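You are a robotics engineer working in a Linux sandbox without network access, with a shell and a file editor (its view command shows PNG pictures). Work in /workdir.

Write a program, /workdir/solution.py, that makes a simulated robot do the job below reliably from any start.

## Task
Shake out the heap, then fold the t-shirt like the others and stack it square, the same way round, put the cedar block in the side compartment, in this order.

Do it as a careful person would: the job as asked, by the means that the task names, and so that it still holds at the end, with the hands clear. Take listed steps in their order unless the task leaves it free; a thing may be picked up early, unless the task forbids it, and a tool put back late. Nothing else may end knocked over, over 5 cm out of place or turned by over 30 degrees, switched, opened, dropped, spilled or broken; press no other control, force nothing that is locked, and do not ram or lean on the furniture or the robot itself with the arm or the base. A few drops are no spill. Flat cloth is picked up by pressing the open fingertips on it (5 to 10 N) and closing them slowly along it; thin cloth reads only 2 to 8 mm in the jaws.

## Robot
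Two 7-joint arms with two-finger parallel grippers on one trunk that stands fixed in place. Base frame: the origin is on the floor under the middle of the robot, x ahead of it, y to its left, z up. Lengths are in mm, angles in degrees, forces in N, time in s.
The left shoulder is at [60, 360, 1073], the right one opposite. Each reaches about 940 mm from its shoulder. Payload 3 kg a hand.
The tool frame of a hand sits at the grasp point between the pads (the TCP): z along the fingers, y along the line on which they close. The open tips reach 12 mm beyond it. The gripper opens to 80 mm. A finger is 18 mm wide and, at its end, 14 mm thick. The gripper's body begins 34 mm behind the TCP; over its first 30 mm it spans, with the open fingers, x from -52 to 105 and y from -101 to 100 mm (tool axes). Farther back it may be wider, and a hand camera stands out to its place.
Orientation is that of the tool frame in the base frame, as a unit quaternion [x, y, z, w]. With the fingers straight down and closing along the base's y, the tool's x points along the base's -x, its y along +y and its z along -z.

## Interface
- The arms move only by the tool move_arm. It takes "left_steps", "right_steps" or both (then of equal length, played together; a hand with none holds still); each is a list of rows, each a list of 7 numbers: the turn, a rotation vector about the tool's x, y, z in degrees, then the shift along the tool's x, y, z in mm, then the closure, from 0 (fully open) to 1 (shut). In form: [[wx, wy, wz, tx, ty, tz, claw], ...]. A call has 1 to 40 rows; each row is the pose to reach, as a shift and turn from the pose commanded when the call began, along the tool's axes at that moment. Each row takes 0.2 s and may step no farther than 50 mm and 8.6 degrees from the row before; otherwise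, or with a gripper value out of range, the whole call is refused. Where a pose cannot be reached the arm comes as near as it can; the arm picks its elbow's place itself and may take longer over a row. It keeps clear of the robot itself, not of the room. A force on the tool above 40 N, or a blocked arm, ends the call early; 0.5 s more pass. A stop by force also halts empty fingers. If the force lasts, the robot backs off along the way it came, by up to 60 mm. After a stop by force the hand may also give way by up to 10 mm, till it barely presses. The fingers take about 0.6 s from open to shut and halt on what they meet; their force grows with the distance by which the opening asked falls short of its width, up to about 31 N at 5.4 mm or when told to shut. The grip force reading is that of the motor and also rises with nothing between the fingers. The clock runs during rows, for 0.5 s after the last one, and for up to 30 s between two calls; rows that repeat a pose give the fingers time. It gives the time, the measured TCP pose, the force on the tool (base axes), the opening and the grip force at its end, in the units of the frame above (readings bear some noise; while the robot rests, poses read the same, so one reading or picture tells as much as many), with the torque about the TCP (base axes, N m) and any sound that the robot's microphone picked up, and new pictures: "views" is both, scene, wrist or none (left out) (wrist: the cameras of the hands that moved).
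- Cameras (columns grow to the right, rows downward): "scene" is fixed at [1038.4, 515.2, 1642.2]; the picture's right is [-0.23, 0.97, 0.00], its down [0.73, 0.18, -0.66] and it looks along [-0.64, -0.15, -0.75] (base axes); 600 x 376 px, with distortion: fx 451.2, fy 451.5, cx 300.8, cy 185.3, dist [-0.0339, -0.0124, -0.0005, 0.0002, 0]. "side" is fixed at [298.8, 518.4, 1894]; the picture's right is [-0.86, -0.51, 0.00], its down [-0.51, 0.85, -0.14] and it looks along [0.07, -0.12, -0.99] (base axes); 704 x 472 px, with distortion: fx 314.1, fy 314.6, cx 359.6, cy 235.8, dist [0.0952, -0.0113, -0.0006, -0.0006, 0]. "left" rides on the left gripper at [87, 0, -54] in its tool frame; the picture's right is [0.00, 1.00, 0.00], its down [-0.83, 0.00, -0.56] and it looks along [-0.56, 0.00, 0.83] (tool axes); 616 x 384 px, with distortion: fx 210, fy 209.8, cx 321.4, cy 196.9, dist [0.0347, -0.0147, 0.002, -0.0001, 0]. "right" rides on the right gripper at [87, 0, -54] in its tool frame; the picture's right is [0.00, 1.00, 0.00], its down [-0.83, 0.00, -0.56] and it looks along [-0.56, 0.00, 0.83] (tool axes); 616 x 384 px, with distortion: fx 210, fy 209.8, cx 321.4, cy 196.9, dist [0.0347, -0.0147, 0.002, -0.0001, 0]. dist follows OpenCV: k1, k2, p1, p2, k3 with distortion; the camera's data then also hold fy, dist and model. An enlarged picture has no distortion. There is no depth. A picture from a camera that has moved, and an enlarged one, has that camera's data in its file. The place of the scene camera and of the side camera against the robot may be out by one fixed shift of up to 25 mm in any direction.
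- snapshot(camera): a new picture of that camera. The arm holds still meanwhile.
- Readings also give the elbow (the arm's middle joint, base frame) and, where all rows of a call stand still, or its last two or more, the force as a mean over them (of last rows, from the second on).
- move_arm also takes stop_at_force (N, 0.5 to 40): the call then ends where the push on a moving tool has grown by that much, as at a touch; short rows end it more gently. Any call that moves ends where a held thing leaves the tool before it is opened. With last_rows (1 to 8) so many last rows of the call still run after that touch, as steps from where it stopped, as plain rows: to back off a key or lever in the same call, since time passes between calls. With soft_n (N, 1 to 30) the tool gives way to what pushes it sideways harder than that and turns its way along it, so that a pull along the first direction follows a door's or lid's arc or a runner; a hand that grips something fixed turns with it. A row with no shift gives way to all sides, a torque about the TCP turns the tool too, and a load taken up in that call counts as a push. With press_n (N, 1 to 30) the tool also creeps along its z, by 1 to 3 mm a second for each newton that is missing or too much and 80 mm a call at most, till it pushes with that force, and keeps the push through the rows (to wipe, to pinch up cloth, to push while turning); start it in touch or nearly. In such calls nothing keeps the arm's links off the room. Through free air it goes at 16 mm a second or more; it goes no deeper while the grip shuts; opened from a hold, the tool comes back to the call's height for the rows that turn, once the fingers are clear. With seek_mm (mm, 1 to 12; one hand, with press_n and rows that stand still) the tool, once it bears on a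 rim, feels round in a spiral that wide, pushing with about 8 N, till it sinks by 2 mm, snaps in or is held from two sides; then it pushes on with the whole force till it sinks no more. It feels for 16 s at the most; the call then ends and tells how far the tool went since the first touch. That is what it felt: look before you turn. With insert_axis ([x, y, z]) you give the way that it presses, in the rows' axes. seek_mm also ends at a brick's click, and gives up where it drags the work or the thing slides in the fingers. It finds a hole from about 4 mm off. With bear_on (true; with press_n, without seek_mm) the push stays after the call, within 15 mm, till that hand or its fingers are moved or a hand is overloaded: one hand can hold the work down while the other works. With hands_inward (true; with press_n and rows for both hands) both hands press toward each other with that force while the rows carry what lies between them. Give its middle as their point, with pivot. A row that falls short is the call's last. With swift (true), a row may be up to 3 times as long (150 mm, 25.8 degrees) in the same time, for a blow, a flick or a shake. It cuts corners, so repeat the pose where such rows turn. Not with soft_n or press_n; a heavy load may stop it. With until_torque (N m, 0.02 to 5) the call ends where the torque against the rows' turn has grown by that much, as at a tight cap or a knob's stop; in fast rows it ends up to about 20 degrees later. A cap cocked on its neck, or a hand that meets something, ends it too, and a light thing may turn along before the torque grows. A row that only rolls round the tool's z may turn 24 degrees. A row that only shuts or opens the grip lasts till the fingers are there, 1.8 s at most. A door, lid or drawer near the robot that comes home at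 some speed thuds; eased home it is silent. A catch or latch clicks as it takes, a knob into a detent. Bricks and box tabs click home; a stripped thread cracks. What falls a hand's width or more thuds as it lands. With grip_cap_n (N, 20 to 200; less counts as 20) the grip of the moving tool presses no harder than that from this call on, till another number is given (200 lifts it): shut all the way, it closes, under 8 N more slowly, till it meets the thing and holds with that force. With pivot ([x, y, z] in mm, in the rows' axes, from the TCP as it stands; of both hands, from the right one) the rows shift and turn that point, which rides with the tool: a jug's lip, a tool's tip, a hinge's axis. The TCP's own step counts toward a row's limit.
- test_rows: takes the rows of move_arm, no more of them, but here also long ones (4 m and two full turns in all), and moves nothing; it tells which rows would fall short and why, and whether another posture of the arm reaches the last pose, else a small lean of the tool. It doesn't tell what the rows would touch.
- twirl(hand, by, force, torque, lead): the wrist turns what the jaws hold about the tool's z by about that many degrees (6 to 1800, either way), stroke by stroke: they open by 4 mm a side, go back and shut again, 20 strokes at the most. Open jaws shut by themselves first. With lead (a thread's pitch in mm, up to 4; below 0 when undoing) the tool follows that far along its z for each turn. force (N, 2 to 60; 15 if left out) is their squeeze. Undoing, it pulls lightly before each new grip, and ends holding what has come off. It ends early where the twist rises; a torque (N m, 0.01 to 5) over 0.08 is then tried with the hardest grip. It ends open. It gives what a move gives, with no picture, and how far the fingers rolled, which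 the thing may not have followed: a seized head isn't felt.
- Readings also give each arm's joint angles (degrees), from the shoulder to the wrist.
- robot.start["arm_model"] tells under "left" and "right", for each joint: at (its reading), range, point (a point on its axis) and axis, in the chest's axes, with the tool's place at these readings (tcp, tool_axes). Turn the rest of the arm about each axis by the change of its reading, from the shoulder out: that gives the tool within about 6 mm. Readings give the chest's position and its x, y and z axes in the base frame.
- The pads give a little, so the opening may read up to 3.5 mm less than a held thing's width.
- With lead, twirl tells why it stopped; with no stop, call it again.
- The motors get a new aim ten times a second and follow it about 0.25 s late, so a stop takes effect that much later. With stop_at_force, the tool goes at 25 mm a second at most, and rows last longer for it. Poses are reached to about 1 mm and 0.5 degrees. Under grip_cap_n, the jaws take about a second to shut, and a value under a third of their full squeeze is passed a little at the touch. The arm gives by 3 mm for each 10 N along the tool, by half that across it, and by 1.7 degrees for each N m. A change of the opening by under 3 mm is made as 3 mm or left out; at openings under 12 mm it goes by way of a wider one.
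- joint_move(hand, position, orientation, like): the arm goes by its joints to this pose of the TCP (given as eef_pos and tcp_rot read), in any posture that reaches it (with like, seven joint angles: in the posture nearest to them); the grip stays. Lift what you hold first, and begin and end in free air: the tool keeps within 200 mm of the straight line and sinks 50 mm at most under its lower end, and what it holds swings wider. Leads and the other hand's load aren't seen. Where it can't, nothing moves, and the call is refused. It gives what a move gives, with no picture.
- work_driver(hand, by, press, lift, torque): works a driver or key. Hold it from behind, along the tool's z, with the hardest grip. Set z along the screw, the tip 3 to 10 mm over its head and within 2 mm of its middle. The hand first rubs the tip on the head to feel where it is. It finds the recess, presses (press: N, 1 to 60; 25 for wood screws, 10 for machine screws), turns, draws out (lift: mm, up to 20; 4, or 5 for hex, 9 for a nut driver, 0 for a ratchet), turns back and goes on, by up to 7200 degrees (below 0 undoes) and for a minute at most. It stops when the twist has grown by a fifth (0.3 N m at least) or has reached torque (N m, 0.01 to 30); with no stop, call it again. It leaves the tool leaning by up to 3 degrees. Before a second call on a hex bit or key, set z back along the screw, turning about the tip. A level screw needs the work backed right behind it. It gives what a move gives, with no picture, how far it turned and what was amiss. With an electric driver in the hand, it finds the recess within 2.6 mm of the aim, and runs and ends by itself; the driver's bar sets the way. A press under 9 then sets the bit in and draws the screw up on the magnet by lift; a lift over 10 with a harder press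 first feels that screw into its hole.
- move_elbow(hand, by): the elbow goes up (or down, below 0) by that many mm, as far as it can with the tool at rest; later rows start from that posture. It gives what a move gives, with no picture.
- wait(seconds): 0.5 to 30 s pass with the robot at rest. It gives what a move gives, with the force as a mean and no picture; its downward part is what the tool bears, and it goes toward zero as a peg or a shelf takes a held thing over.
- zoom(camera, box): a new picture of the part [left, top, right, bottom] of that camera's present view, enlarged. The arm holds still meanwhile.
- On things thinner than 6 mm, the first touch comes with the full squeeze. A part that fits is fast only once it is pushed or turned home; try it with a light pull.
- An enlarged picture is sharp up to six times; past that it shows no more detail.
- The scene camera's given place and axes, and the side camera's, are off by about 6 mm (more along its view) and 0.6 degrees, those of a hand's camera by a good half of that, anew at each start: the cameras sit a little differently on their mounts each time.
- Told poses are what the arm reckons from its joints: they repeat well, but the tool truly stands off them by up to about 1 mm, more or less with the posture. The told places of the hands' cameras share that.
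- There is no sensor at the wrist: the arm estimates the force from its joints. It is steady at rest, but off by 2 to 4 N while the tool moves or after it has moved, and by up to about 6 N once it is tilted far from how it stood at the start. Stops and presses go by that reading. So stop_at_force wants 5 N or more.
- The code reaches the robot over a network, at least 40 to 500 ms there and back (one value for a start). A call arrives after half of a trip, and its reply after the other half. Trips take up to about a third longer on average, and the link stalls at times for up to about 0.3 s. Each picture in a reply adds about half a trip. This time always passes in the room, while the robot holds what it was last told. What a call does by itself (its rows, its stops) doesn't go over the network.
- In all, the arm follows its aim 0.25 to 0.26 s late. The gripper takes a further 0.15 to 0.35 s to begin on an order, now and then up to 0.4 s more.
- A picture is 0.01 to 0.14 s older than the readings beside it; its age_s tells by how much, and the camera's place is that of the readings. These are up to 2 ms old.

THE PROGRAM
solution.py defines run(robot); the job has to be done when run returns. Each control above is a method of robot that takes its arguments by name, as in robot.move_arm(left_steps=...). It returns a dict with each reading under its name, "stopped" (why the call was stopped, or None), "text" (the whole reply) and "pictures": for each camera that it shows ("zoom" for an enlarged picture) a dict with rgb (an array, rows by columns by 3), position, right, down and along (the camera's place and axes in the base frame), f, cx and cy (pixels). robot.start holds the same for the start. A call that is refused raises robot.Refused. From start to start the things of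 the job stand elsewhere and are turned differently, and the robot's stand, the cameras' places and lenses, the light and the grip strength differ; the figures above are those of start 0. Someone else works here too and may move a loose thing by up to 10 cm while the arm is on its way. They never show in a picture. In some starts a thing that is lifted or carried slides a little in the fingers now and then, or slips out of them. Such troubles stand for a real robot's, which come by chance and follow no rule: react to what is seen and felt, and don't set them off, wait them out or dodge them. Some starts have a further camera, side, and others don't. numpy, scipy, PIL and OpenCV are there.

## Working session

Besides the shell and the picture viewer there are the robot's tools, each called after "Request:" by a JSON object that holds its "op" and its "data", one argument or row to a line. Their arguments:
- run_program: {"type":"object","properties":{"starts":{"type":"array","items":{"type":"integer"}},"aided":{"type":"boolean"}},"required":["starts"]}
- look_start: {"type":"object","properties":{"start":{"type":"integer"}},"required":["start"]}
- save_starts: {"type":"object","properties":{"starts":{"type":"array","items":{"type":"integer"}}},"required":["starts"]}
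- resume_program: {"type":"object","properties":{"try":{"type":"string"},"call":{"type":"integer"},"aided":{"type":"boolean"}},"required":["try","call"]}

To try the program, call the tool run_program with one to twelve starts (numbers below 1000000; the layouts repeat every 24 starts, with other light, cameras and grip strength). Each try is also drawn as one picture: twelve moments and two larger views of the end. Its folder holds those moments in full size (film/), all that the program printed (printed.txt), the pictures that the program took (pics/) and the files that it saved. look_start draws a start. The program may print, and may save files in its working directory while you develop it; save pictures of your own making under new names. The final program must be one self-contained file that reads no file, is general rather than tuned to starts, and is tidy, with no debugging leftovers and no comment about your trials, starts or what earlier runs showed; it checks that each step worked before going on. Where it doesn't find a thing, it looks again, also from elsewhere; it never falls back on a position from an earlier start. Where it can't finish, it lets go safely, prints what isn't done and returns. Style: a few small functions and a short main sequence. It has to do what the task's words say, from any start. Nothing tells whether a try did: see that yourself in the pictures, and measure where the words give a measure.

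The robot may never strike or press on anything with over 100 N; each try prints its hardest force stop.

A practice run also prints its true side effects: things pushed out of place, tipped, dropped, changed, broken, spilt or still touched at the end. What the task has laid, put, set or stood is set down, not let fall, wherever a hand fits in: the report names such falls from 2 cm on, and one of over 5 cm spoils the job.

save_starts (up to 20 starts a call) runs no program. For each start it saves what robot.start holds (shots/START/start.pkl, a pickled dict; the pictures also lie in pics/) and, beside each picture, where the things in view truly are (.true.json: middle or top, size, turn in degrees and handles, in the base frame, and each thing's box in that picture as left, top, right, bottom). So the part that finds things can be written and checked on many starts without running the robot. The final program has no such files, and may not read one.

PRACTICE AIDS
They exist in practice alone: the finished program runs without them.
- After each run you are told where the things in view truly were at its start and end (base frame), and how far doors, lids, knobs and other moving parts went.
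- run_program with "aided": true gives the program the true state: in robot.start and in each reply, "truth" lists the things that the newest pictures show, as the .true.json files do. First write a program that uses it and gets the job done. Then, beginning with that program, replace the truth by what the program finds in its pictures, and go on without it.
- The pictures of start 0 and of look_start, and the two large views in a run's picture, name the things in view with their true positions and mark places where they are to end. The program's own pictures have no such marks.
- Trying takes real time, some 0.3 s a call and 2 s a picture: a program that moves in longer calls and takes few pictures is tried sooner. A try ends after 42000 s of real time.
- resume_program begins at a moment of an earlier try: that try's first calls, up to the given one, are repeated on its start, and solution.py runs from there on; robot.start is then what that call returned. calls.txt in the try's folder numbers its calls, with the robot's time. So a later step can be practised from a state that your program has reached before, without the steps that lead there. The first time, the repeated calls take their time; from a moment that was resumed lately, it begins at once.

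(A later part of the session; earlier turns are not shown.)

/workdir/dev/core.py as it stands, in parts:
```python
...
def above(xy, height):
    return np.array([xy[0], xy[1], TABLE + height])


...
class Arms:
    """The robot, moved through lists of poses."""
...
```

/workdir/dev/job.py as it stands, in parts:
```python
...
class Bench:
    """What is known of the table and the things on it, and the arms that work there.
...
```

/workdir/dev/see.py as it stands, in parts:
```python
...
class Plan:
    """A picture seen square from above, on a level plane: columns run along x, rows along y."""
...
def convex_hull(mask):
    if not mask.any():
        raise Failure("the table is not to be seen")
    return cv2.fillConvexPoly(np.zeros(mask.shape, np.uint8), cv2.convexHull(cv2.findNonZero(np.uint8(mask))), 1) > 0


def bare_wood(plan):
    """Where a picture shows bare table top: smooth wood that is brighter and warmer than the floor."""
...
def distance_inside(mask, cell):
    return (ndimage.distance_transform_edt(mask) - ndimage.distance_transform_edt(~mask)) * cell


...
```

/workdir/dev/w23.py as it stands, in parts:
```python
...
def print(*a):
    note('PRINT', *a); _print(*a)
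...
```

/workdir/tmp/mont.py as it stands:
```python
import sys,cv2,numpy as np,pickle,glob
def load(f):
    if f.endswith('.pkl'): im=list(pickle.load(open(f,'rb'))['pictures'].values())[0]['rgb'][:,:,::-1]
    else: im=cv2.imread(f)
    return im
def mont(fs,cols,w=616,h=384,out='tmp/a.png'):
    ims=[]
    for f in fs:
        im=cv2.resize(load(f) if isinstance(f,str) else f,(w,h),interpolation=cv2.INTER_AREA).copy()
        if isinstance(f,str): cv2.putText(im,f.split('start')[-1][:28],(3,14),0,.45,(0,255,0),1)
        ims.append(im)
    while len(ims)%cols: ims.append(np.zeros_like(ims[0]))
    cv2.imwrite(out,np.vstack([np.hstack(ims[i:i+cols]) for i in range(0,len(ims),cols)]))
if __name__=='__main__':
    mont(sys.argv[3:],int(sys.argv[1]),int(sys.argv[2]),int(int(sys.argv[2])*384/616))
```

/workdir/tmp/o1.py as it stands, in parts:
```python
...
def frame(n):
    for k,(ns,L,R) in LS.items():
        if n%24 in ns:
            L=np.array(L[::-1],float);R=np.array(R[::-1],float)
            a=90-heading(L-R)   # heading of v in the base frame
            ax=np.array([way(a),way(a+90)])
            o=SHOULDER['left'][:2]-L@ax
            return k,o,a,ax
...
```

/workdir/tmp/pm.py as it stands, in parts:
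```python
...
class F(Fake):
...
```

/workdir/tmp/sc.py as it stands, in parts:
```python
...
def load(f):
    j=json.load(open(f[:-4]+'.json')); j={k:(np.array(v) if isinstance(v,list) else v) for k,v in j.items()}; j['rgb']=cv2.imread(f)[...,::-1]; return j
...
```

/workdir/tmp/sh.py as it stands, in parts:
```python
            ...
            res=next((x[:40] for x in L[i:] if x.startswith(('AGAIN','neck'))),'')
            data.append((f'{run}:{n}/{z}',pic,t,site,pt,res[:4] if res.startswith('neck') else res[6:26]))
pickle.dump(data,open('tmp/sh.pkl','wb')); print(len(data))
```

View /workdir/tmp/a.png

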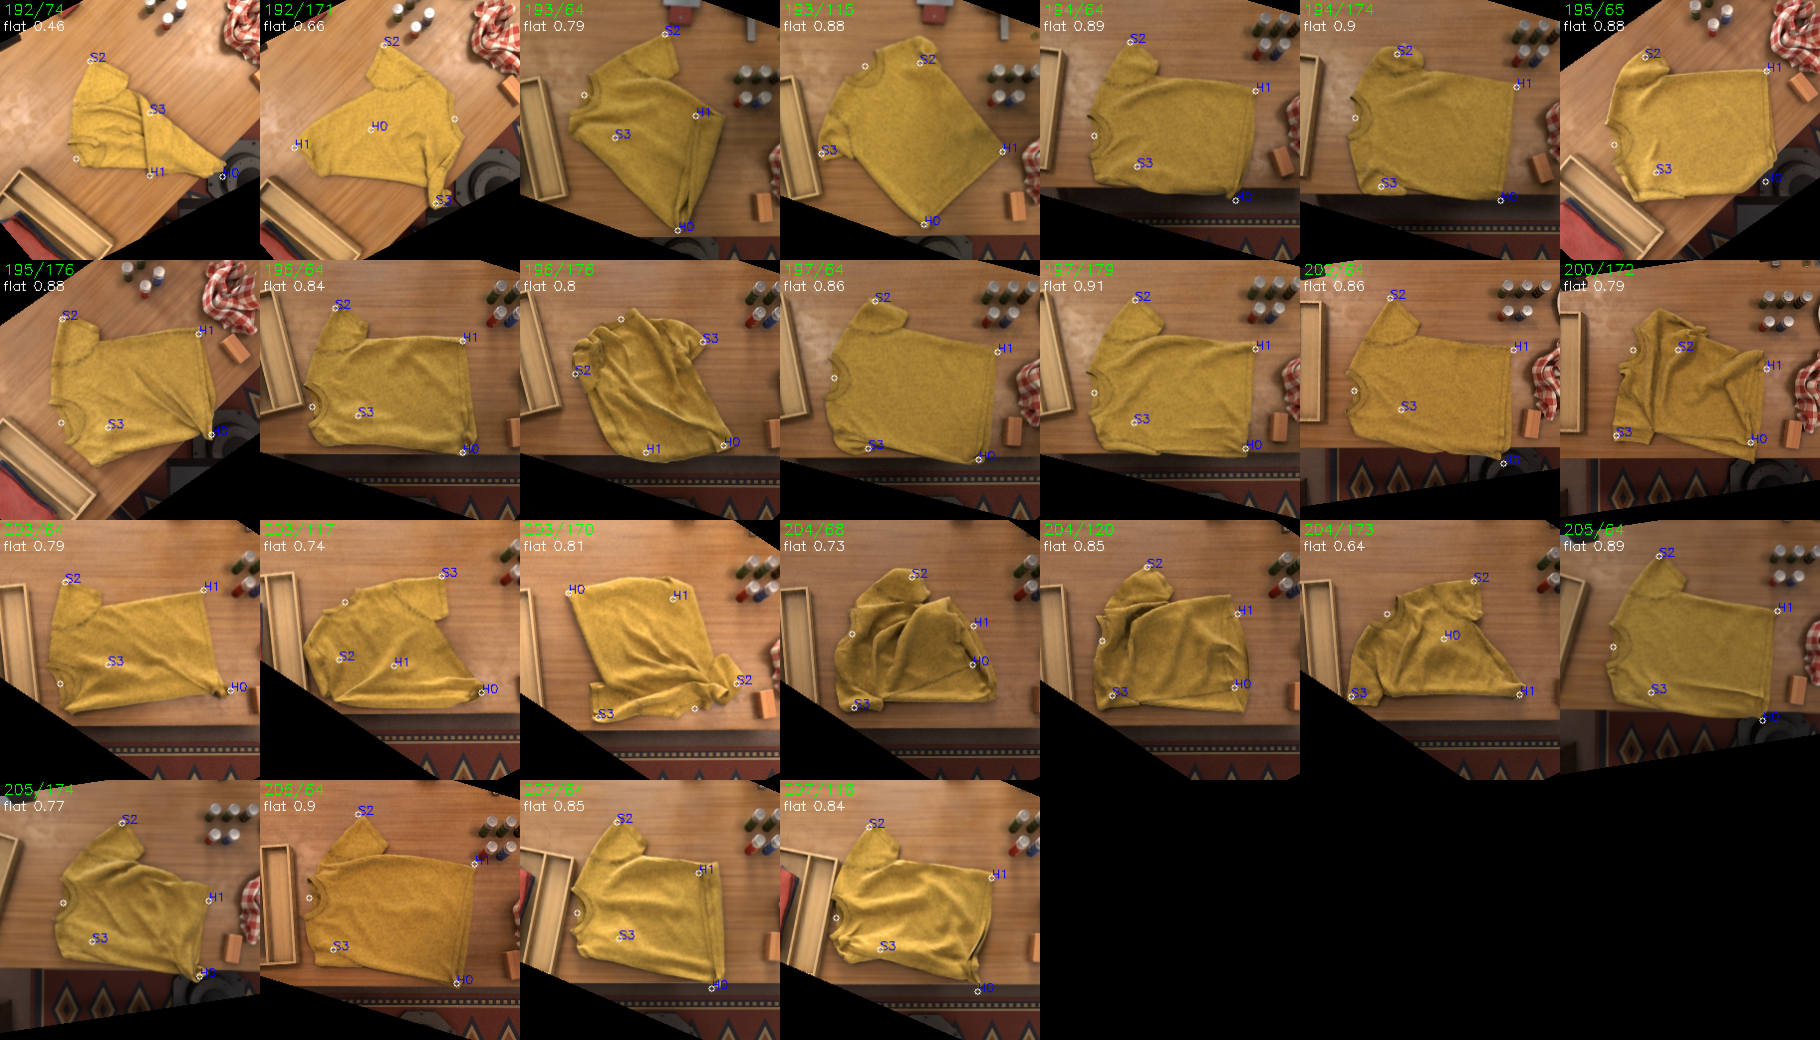

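```bash
cd /workdir && cat > tmp/th.py <<'EOF'
import sys,os; sys.path[:0]=['/workdir','/workdir/tmp']
from pm import *
from o1 import frame
import glob
out={}
for run in ('018','019','023'):
  for d in sorted(glob.glob(f'/workdir/runs/{run}_start*')):
    n=int(d.split('start')[1]); S.note=lambda *a:None
    try: b=Bench(Arms(F(n,d)),0)
    except Exception as e: print(d,e); continue
    out[run,n]=dict(bares=np.packbits([bare_wood(p) for p in b.plans]),seen=np.packbits([p.seen for p in b.plans]),bare=np.packbits(b.bare),shape=(len(b.plans),*b.bare.shape),cams=[p['position'] for p in b.pictures])
    xy=b.plan.xy
pickle.dump((out,xy),open('/workdir/tmp/th.pkl','wb')); print(len(out))
EOF
time python3 tmp/th.py 2>&1 | tail -5
cat > tmp/th2.py <<'EOF'
import sys,os; sys.path[:0]=['/workdir','/workdir/tmp']
from lib import *
from o1 import frame
out,xy=pickle.load(open('/workdir/tmp/th.pkl','rb')); ims=[]
for (run,n),d in out.items():
    sh=d['shape']; un=lambda a,s:np.unpackbits(a)[:np.prod(s)].reshape(s)>0
    bares,seen,bare=un(d['bares'],sh),un(d['seen'],sh),un(d['bare'],sh[1:]); k,o,a,ax=frame(n)
    votes=bares.sum(0); ns=seen.sum(0)
    variants=[bare,bare&ndimage.binary_opening(votes>=0.5*ns,iterations=2),bare&ndimage.binary_opening(votes>=np.minimum(2,ns),iterations=2)]
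    row=f'{run}:{n} {k}'
    im=np.zeros((*bare.shape,3),np.uint8); im[...,1]=votes*40; im[...,0]=ns*25; im[...,2]=bare*90
    for m,col in zip(variants,((0,0,255),(255,255,255),(0,255,255))):
        h=convex_hull(m); f=distance_inside(h,4); P=o+np.array([[0,u] for u in(-500,-250,0,250,500)])@ax
        c=(P-xy[0,0])/4; row+=' | '+' '.join(f'{v:4.0f}' for v in ndimage.map_coordinates(f,[c[:,1],c[:,0]],order=1))
        cv2.drawContours(im,cv2.findContours(np.uint8(h),0,1)[0],-1,col,1)
    print(row); im=np.ascontiguousarray(im[::-1,::-1].swapaxes(0,1)); cv2.putText(im,f'{run}:{n}',(5,20),0,.7,(255,255,255),2)
    if run=='023': ims.append(im)
mont(ims,3,601,351)
EOF
python3 tmp/th2.py
```

```text
36
018:144 I |   18   -4  -26  -45  -67 |   15   -7  -26  -48  -67 |   15   -7  -26  -48  -67
018:145 A |   -8   -4   -4   -4   -8 |   -8   -8   -8   -8   -8 |   -8   -8   -8   -8   -8
018:146 F |   -8   -8   -4   -4   -4 |   -8   -8   -8   -8   -8 |   -8   -8   -8   -8   -8
018:147 I |   27    5  -23  -48  -72 |   27    5  -23  -48  -72 |   27    5  -23  -50  -75
018:148 E |   -6    0    0    0    0 |  -10   -6   -6   -6    0 |  -10   -6   -6   -6    0
018:149 C |    0    0    0    0    0 |   -6   -6    0    0    0 |   -6   -6    0    0    0
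018:152 B |   -8   -8   -8   -8   -8 |  -12  -12  -12   -8   -8 |  -12  -12  -12  -12  -12
018:153 C |   -6   -6   -6   -6   -6 |  -10  -10   -6   -6   -6 |  -10  -10   -6   -6   -6
018:155 G |   -8   -4   -4   -4   -4 |   -8   -8   -8   -4   -4 |   -8   -8   -4   -4   -4
018:157 B |   -4   -4    4    4   -4 |   -4   -4   -4   -4   -4 |   -4   -4   -4   -4   -8
018:159 H |   -8   -8   -8   -8   -8 |   -8   -8   -8   -8   -8 |   -8   -8   -8   -8   -8
018:167 F |   -8   -8   -4   -4   -4 |   -8   -8   -4   -4   -4 |   -8   -8   -4   -4   -4
019:168 I |   15  -10  -31  -53  -75 |   15  -10  -31  -53  -75 |   15  -10  -31  -53  -75
019:169 A |   -8   -4   -4    4    4 |   -8   -4   -4   -4   -8 |   -8   -4   -4   -4   -8
019:170 F |   -4   -4    4    4    4 |   -8   -7   -4   -4   -4 |   -8   -8   -4   -4   -4
019:171 I |   21   -4  -26  -48  -72 |   18   -4  -26  -48  -72 |   18   -7  -29  -53  -75
019:172 E |   -6   -6   -6  -10  -10 |   -6   -6   -6  -10  -10 |   -6   -6   -6  -10  -10
019:173 C |    0    0    0    0    0 |    0    0   -6   -6   -6 |   -6   -6   -6   -6   -6
019:176 B |    4    4    4    4   -4 |    4    4   -4   -4   -4 |    4   -4   -4   -4   -8
019:177 C |   -6    0    0    0    0 |  -10   -6   -6    0    0 |  -10   -6   -6    0    0
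019:178 E |  -10   -6   -6   -6   -6 |  -10  -10   -6   -6   -6 |  -10  -10   -6   -6   -6
019:179 G |  -16  -12  -12   -8   -8 |  -16  -16  -12  -12  -12 |  -16  -12  -12   -8   -8
019:181 B |   -4   -4   -4   -4   -4 |   -4   -4   -4   -8   -8 |   -4   -4   -4   -8   -8
019:183 H |   -8   -8   -4   -4   -4 |   -8   -8   -8   -4   -4 |   -8   -8   -8   -4   -4
023:192 I |   21   -4  -26  -50  -75 |   21   -4  -26  -50  -75 |   21   -4  -26  -50  -75
023:193 A |   -4   -4    4    4    4 |   -4   -4   -4   -4   -4 |   -4   -4   -4   -4   -4
023:194 F |   -4   -4   -4   -4   -4 |   -8   -8   -4   -4   -4 |   -8   -8   -4   -4   -4
023:195 I |   46   19  -12  -39  -67 |   46   19  -12  -39  -67 |   46   19  -12  -42  -70
023:196 E |    0    0    0    0    0 |    0    0   -6   -6   -6 |    0    0   -6   -6   -6
023:197 C |   -6   -6    0    0    0 |   -6   -6   -6   -6   -6 |   -6   -6   -6   -6   -6
023:200 B |   -8   -8   -8   -8   -8 |  -12   -8   -8   -8   -8 |  -12  -10   -8   -8   -8
023:203 G |   -4   -4    4    4    4 |   -8   -8   -8   -4   -4 |   -8   -8   -4   -4   -4
023:204 G |    8   16   28   36   44 |   -4   -4   -4   -4   -8 |   -4   -4   -4   -4   -8
023:205 B |    4    4    4    4   -4 |    4   -4   -4   -8   -8 |   -4   -4   -8   -8  -12
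023:206 D |   -8    4    4    4   -4 |  -12   -8   -4   -4   -4 |  -12  -12   -8   -8   -8
023:207 H |   -8   -4   -4   -4   -4 |   -8   -8   -4   -4   -4 |   -8   -8   -4   -4   -4
real	4m32.308s
user	4m32.017s
sys	0m0.988s
```

View /workdir/tmp/a.png

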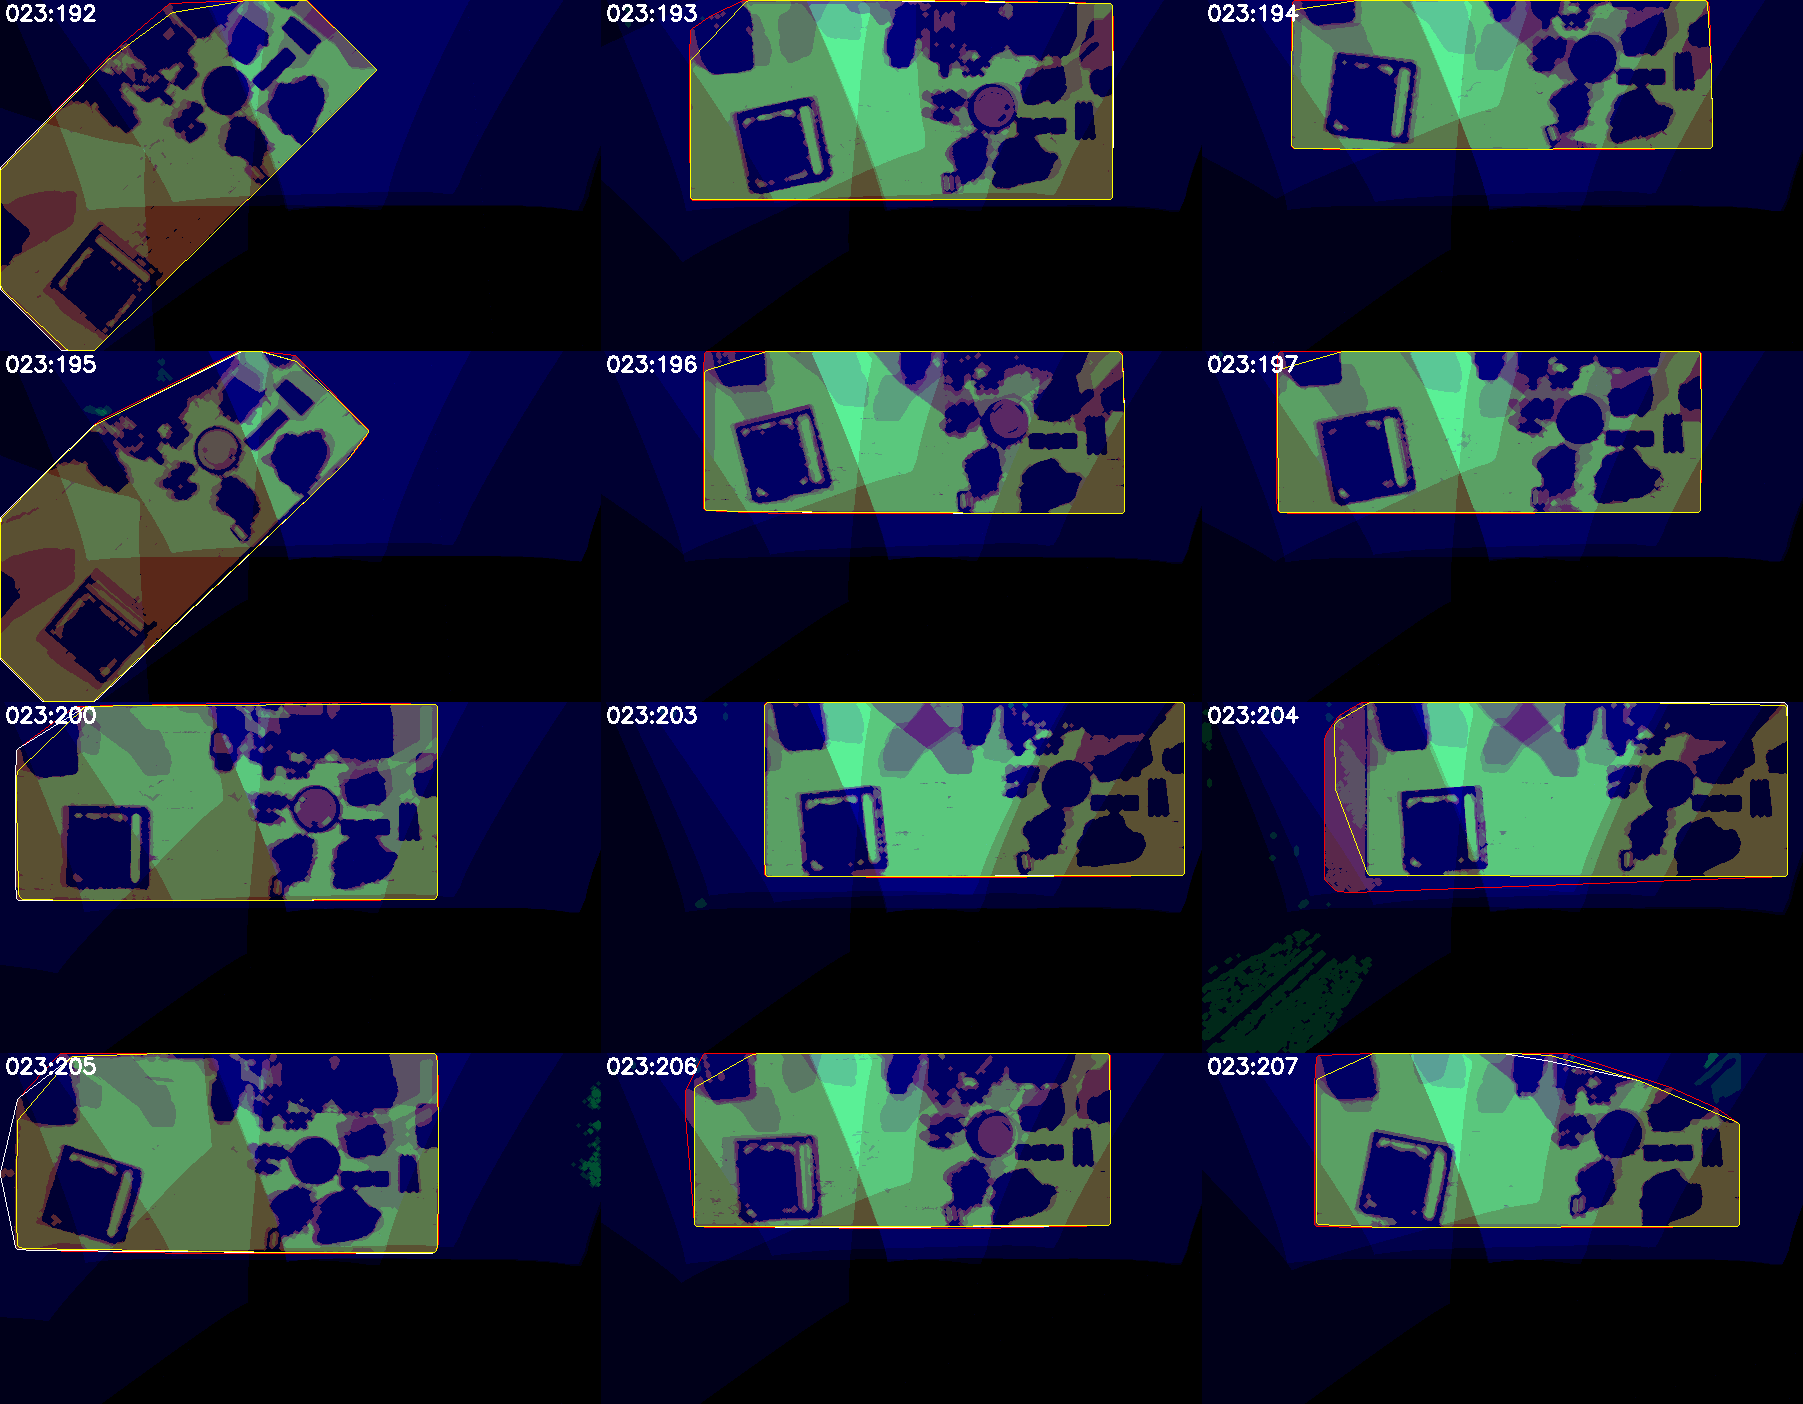

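```bash
cd /workdir && cat > tmp/th3.py <<'EOF'
import sys,os; sys.path[:0]=['/workdir','/workdir/tmp']
from lib import *
ims=[]
for n in (195,192):
  pics=[list(pickle.load(open(f,'rb'))['pictures'].values())[0] for f in sorted(glob.glob(f'runs/023_start{n}/[0-9][0-9][0-9]_*.pkl'))[2:8]]
  for p in pics:
    pl=Plan(p,above((500,100),0),(700,1200),4); b=bare_wood(pl)
    im=np.uint8(pl.rgb[...,::-1]*pl.seen[...,None]); im=cv2.resize(im,None,fx=2,fy=2); m=cv2.resize(np.uint8(b),None,fx=2,fy=2,interpolation=0)
    cv2.drawContours(im,cv2.findContours(m,cv2.RETR_LIST,1)[0],-1,(0,255,0),1)
    im=np.ascontiguousarray(im[::-1,::-1].swapaxes(0,1))[30:480,350:800].copy(); cv2.putText(im,f'{n} {np.int32(p["position"])}',(5,20),0,.6,(255,255,255),2); ims.append(im)
mont(ims,4,450,450)
EOF
python3 tmp/th3.py
```

```text
(no output)
```

View /workdir/tmp/a.png

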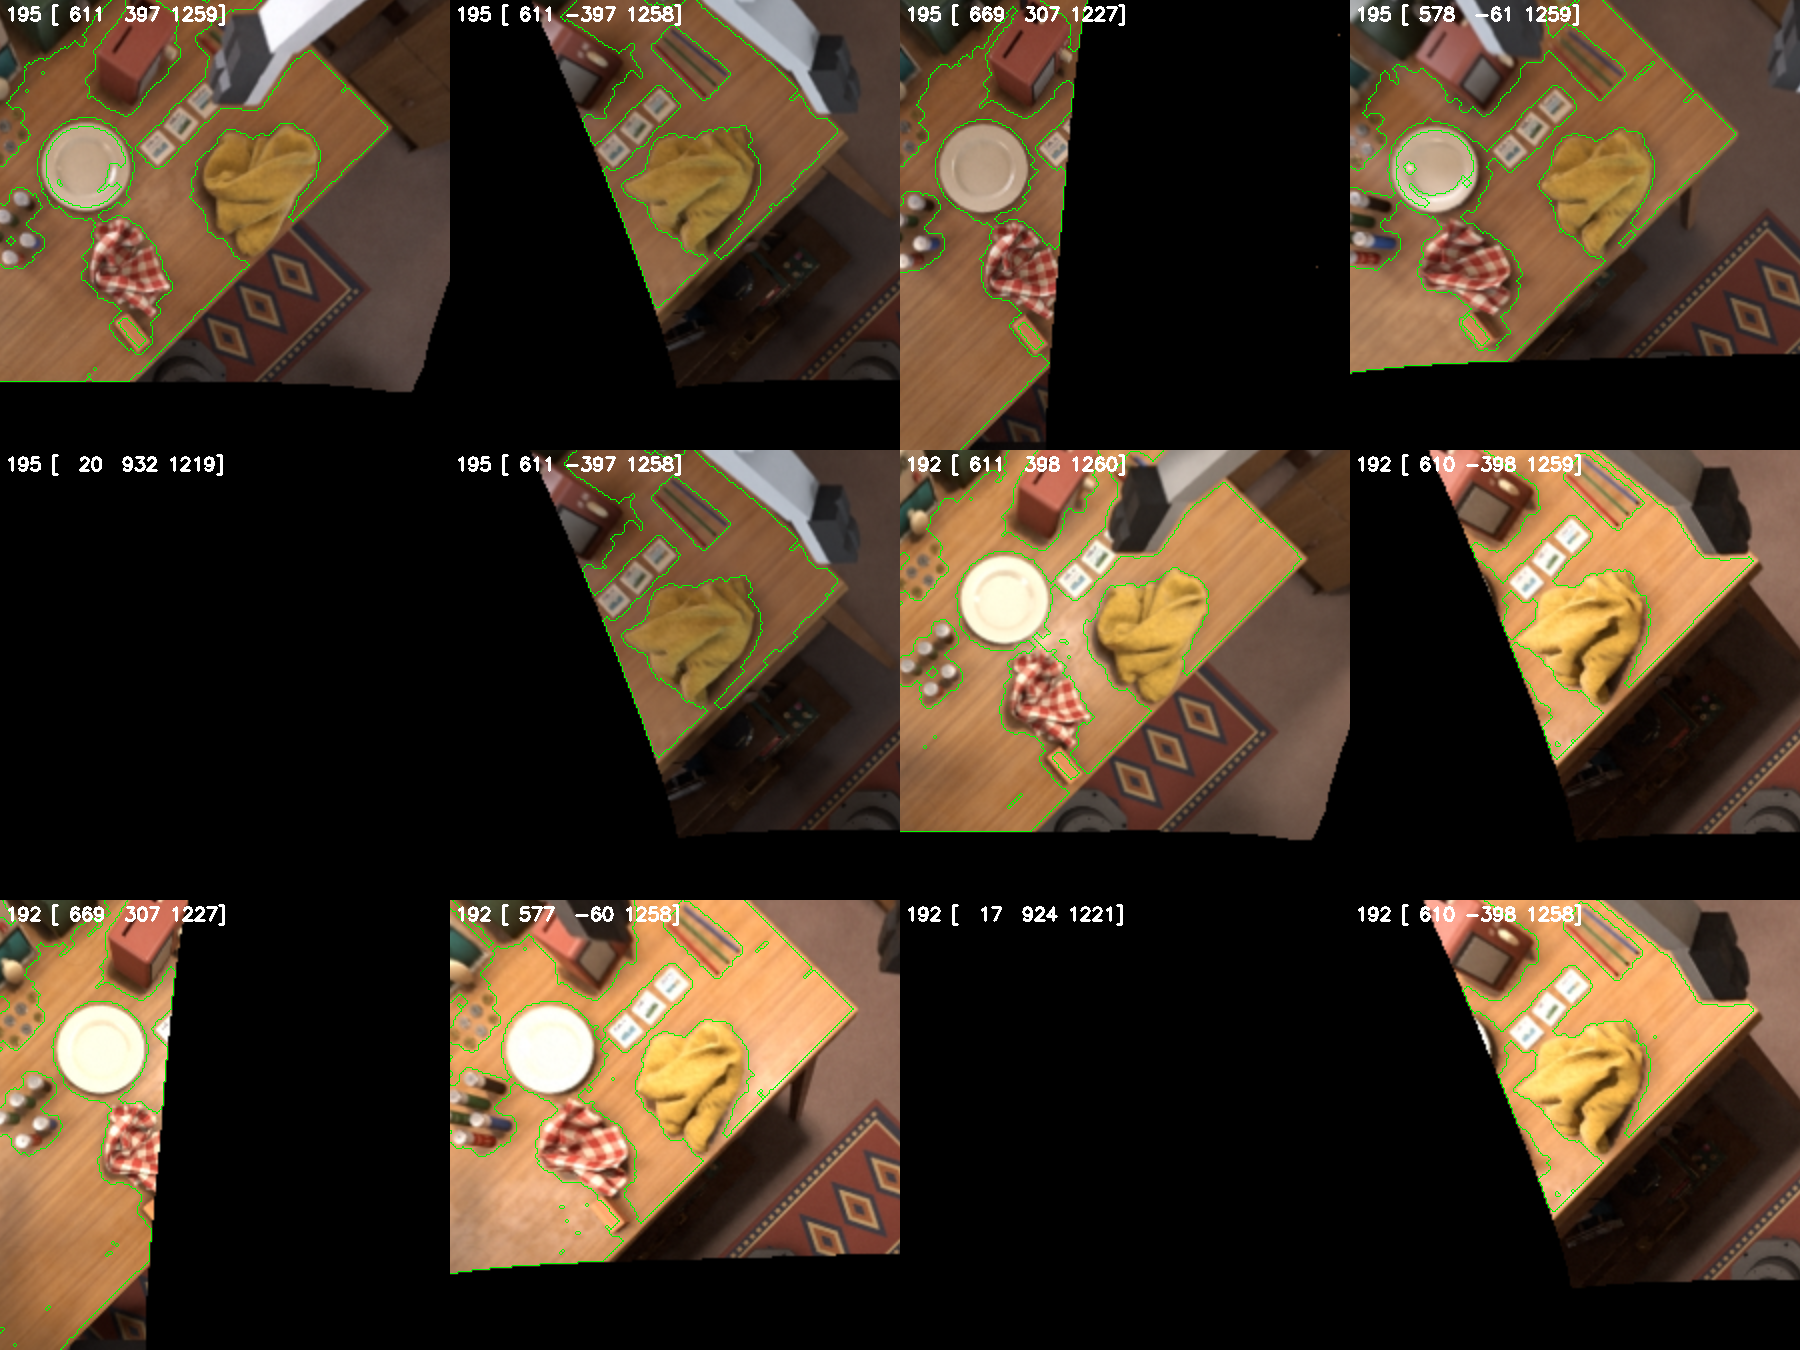

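```bash
cd /workdir && sed -i 's/variants=\[.*/variants=[bare,bare\&(votes>0.5*ns),bare\&ndimage.binary_opening(votes>0.5*ns,iterations=2)]/' tmp/th2.py && python3 tmp/th2.py
```

```text
018:144 I |   18   -4  -26  -45  -67 |   15   -7  -26  -48  -67 |   15   -7  -26  -48  -67
018:145 A |   -8   -4   -4   -4   -8 |   -8   -8   -8   -8   -8 |   -8   -8   -8   -8   -8
018:146 F |   -8   -8   -4   -4   -4 |   -8   -8   -8   -8   -8 |   -8   -8   -8   -8   -8
018:147 I |   27    5  -23  -48  -72 |   21   -4  -29  -53  -78 |   21   -4  -29  -53  -78
018:148 E |   -6    0    0    0    0 |  -10  -10  -10   -6   -6 |  -10  -10  -10   -6   -6
018:149 C |    0    0    0    0    0 |   -6   -6   -6   -6   -6 |   -6   -6   -6   -6   -6
018:152 B |   -8   -8   -8   -8   -8 |  -12  -12  -12  -12  -12 |  -12  -12  -12  -12  -12
018:153 C |   -6   -6   -6   -6   -6 |  -10  -10   -6   -6   -6 |  -10  -10   -6   -6   -6
018:155 G |   -8   -4   -4   -4   -4 |   -8   -8   -8   -8   -8 |   -8   -8   -8   -8   -8
018:157 B |   -4   -4    4    4   -4 |   -4   -4   -4   -4   -8 |   -4   -4   -4   -4   -8
018:159 H |   -8   -8   -8   -8   -8 |   -8   -8   -8   -8   -8 |   -8   -8   -8   -8   -8
018:167 F |   -8   -8   -4   -4   -4 |   -8   -8   -8   -4   -4 |   -8   -8   -8   -4   -4
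019:168 I |   15  -10  -31  -53  -75 |   12  -12  -31  -53  -75 |   12  -12  -31  -53  -75
019:169 A |   -8   -4   -4    4    4 |   -8   -4   -4   -4   -8 |   -8   -4   -4   -4   -8
019:170 F |   -4   -4    4    4    4 |   -8   -8   -6   -4   -4 |   -8   -8   -6   -4   -4
019:171 I |   21   -4  -26  -48  -72 |   17   -7  -26  -50  -72 |   15  -10  -31  -53  -75
019:172 E |   -6   -6   -6  -10  -10 |   -6   -6   -6  -10  -10 |   -6   -6   -6  -10  -10
019:173 C |    0    0    0    0    0 |   -6   -6   -6   -6   -6 |   -6   -6   -6   -6   -6
019:176 B |    4    4    4    4   -4 |    4   -4   -4   -4   -8 |    4   -4   -4   -4   -8
019:177 C |   -6    0    0    0    0 |  -10  -10  -10   -6   -6 |  -10  -10  -10   -6   -6
019:178 E |  -10   -6   -6   -6   -6 |  -10  -10   -6   -6   -6 |  -10  -10   -6   -6   -6
019:179 G |  -16  -12  -12   -8   -8 |  -16  -16  -12  -12  -12 |  -16  -16  -12  -12  -12
019:181 B |   -4   -4   -4   -4   -4 |   -4   -4   -4   -8   -8 |   -4   -4   -4   -8   -8
019:183 H |   -8   -8   -4   -4   -4 |   -8   -8   -8   -4   -4 |   -8   -8   -8   -4   -4
023:192 I |   21   -4  -26  -50  -75 |   18   -7  -29  -53  -75 |   17   -7  -29  -53  -75
023:193 A |   -4   -4    4    4    4 |   -4   -4   -4   -4   -4 |   -4   -4   -4   -4   -4
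023:194 F |   -4   -4   -4   -4   -4 |   -8   -8   -4   -4   -4 |   -8   -8   -4   -4   -4
023:195 I |   46   19  -12  -39  -67 |   27    5  -23  -50  -75 |   27    1  -26  -50  -75
023:196 E |    0    0    0    0    0 |    0    0   -6   -6  -10 |    0    0   -6   -6  -10
023:197 C |   -6   -6    0    0    0 |   -6   -6   -6   -6   -6 |   -6   -6   -6   -6   -6
023:200 B |   -8   -8   -8   -8   -8 |  -12  -10   -8   -8   -8 |  -12  -10   -8   -8   -8
023:203 G |   -4   -4    4    4    4 |   -8   -8   -8   -4   -4 |   -8   -8   -8   -4   -4
023:204 G |    8   16   28   36   44 |   -4   -4   -4   -4   -8 |   -4   -4   -4   -4   -8
023:205 B |    4    4    4    4   -4 |   -4   -4   -8   -8  -12 |   -4   -4   -8   -8  -12
023:206 D |   -8    4    4    4   -4 |  -12  -12   -8   -8   -8 |  -12  -12   -8   -8   -8
023:207 H |   -8   -4   -4   -4   -4 |   -8   -8   -8   -8   -8 |   -8   -8   -8   -8   -8
```

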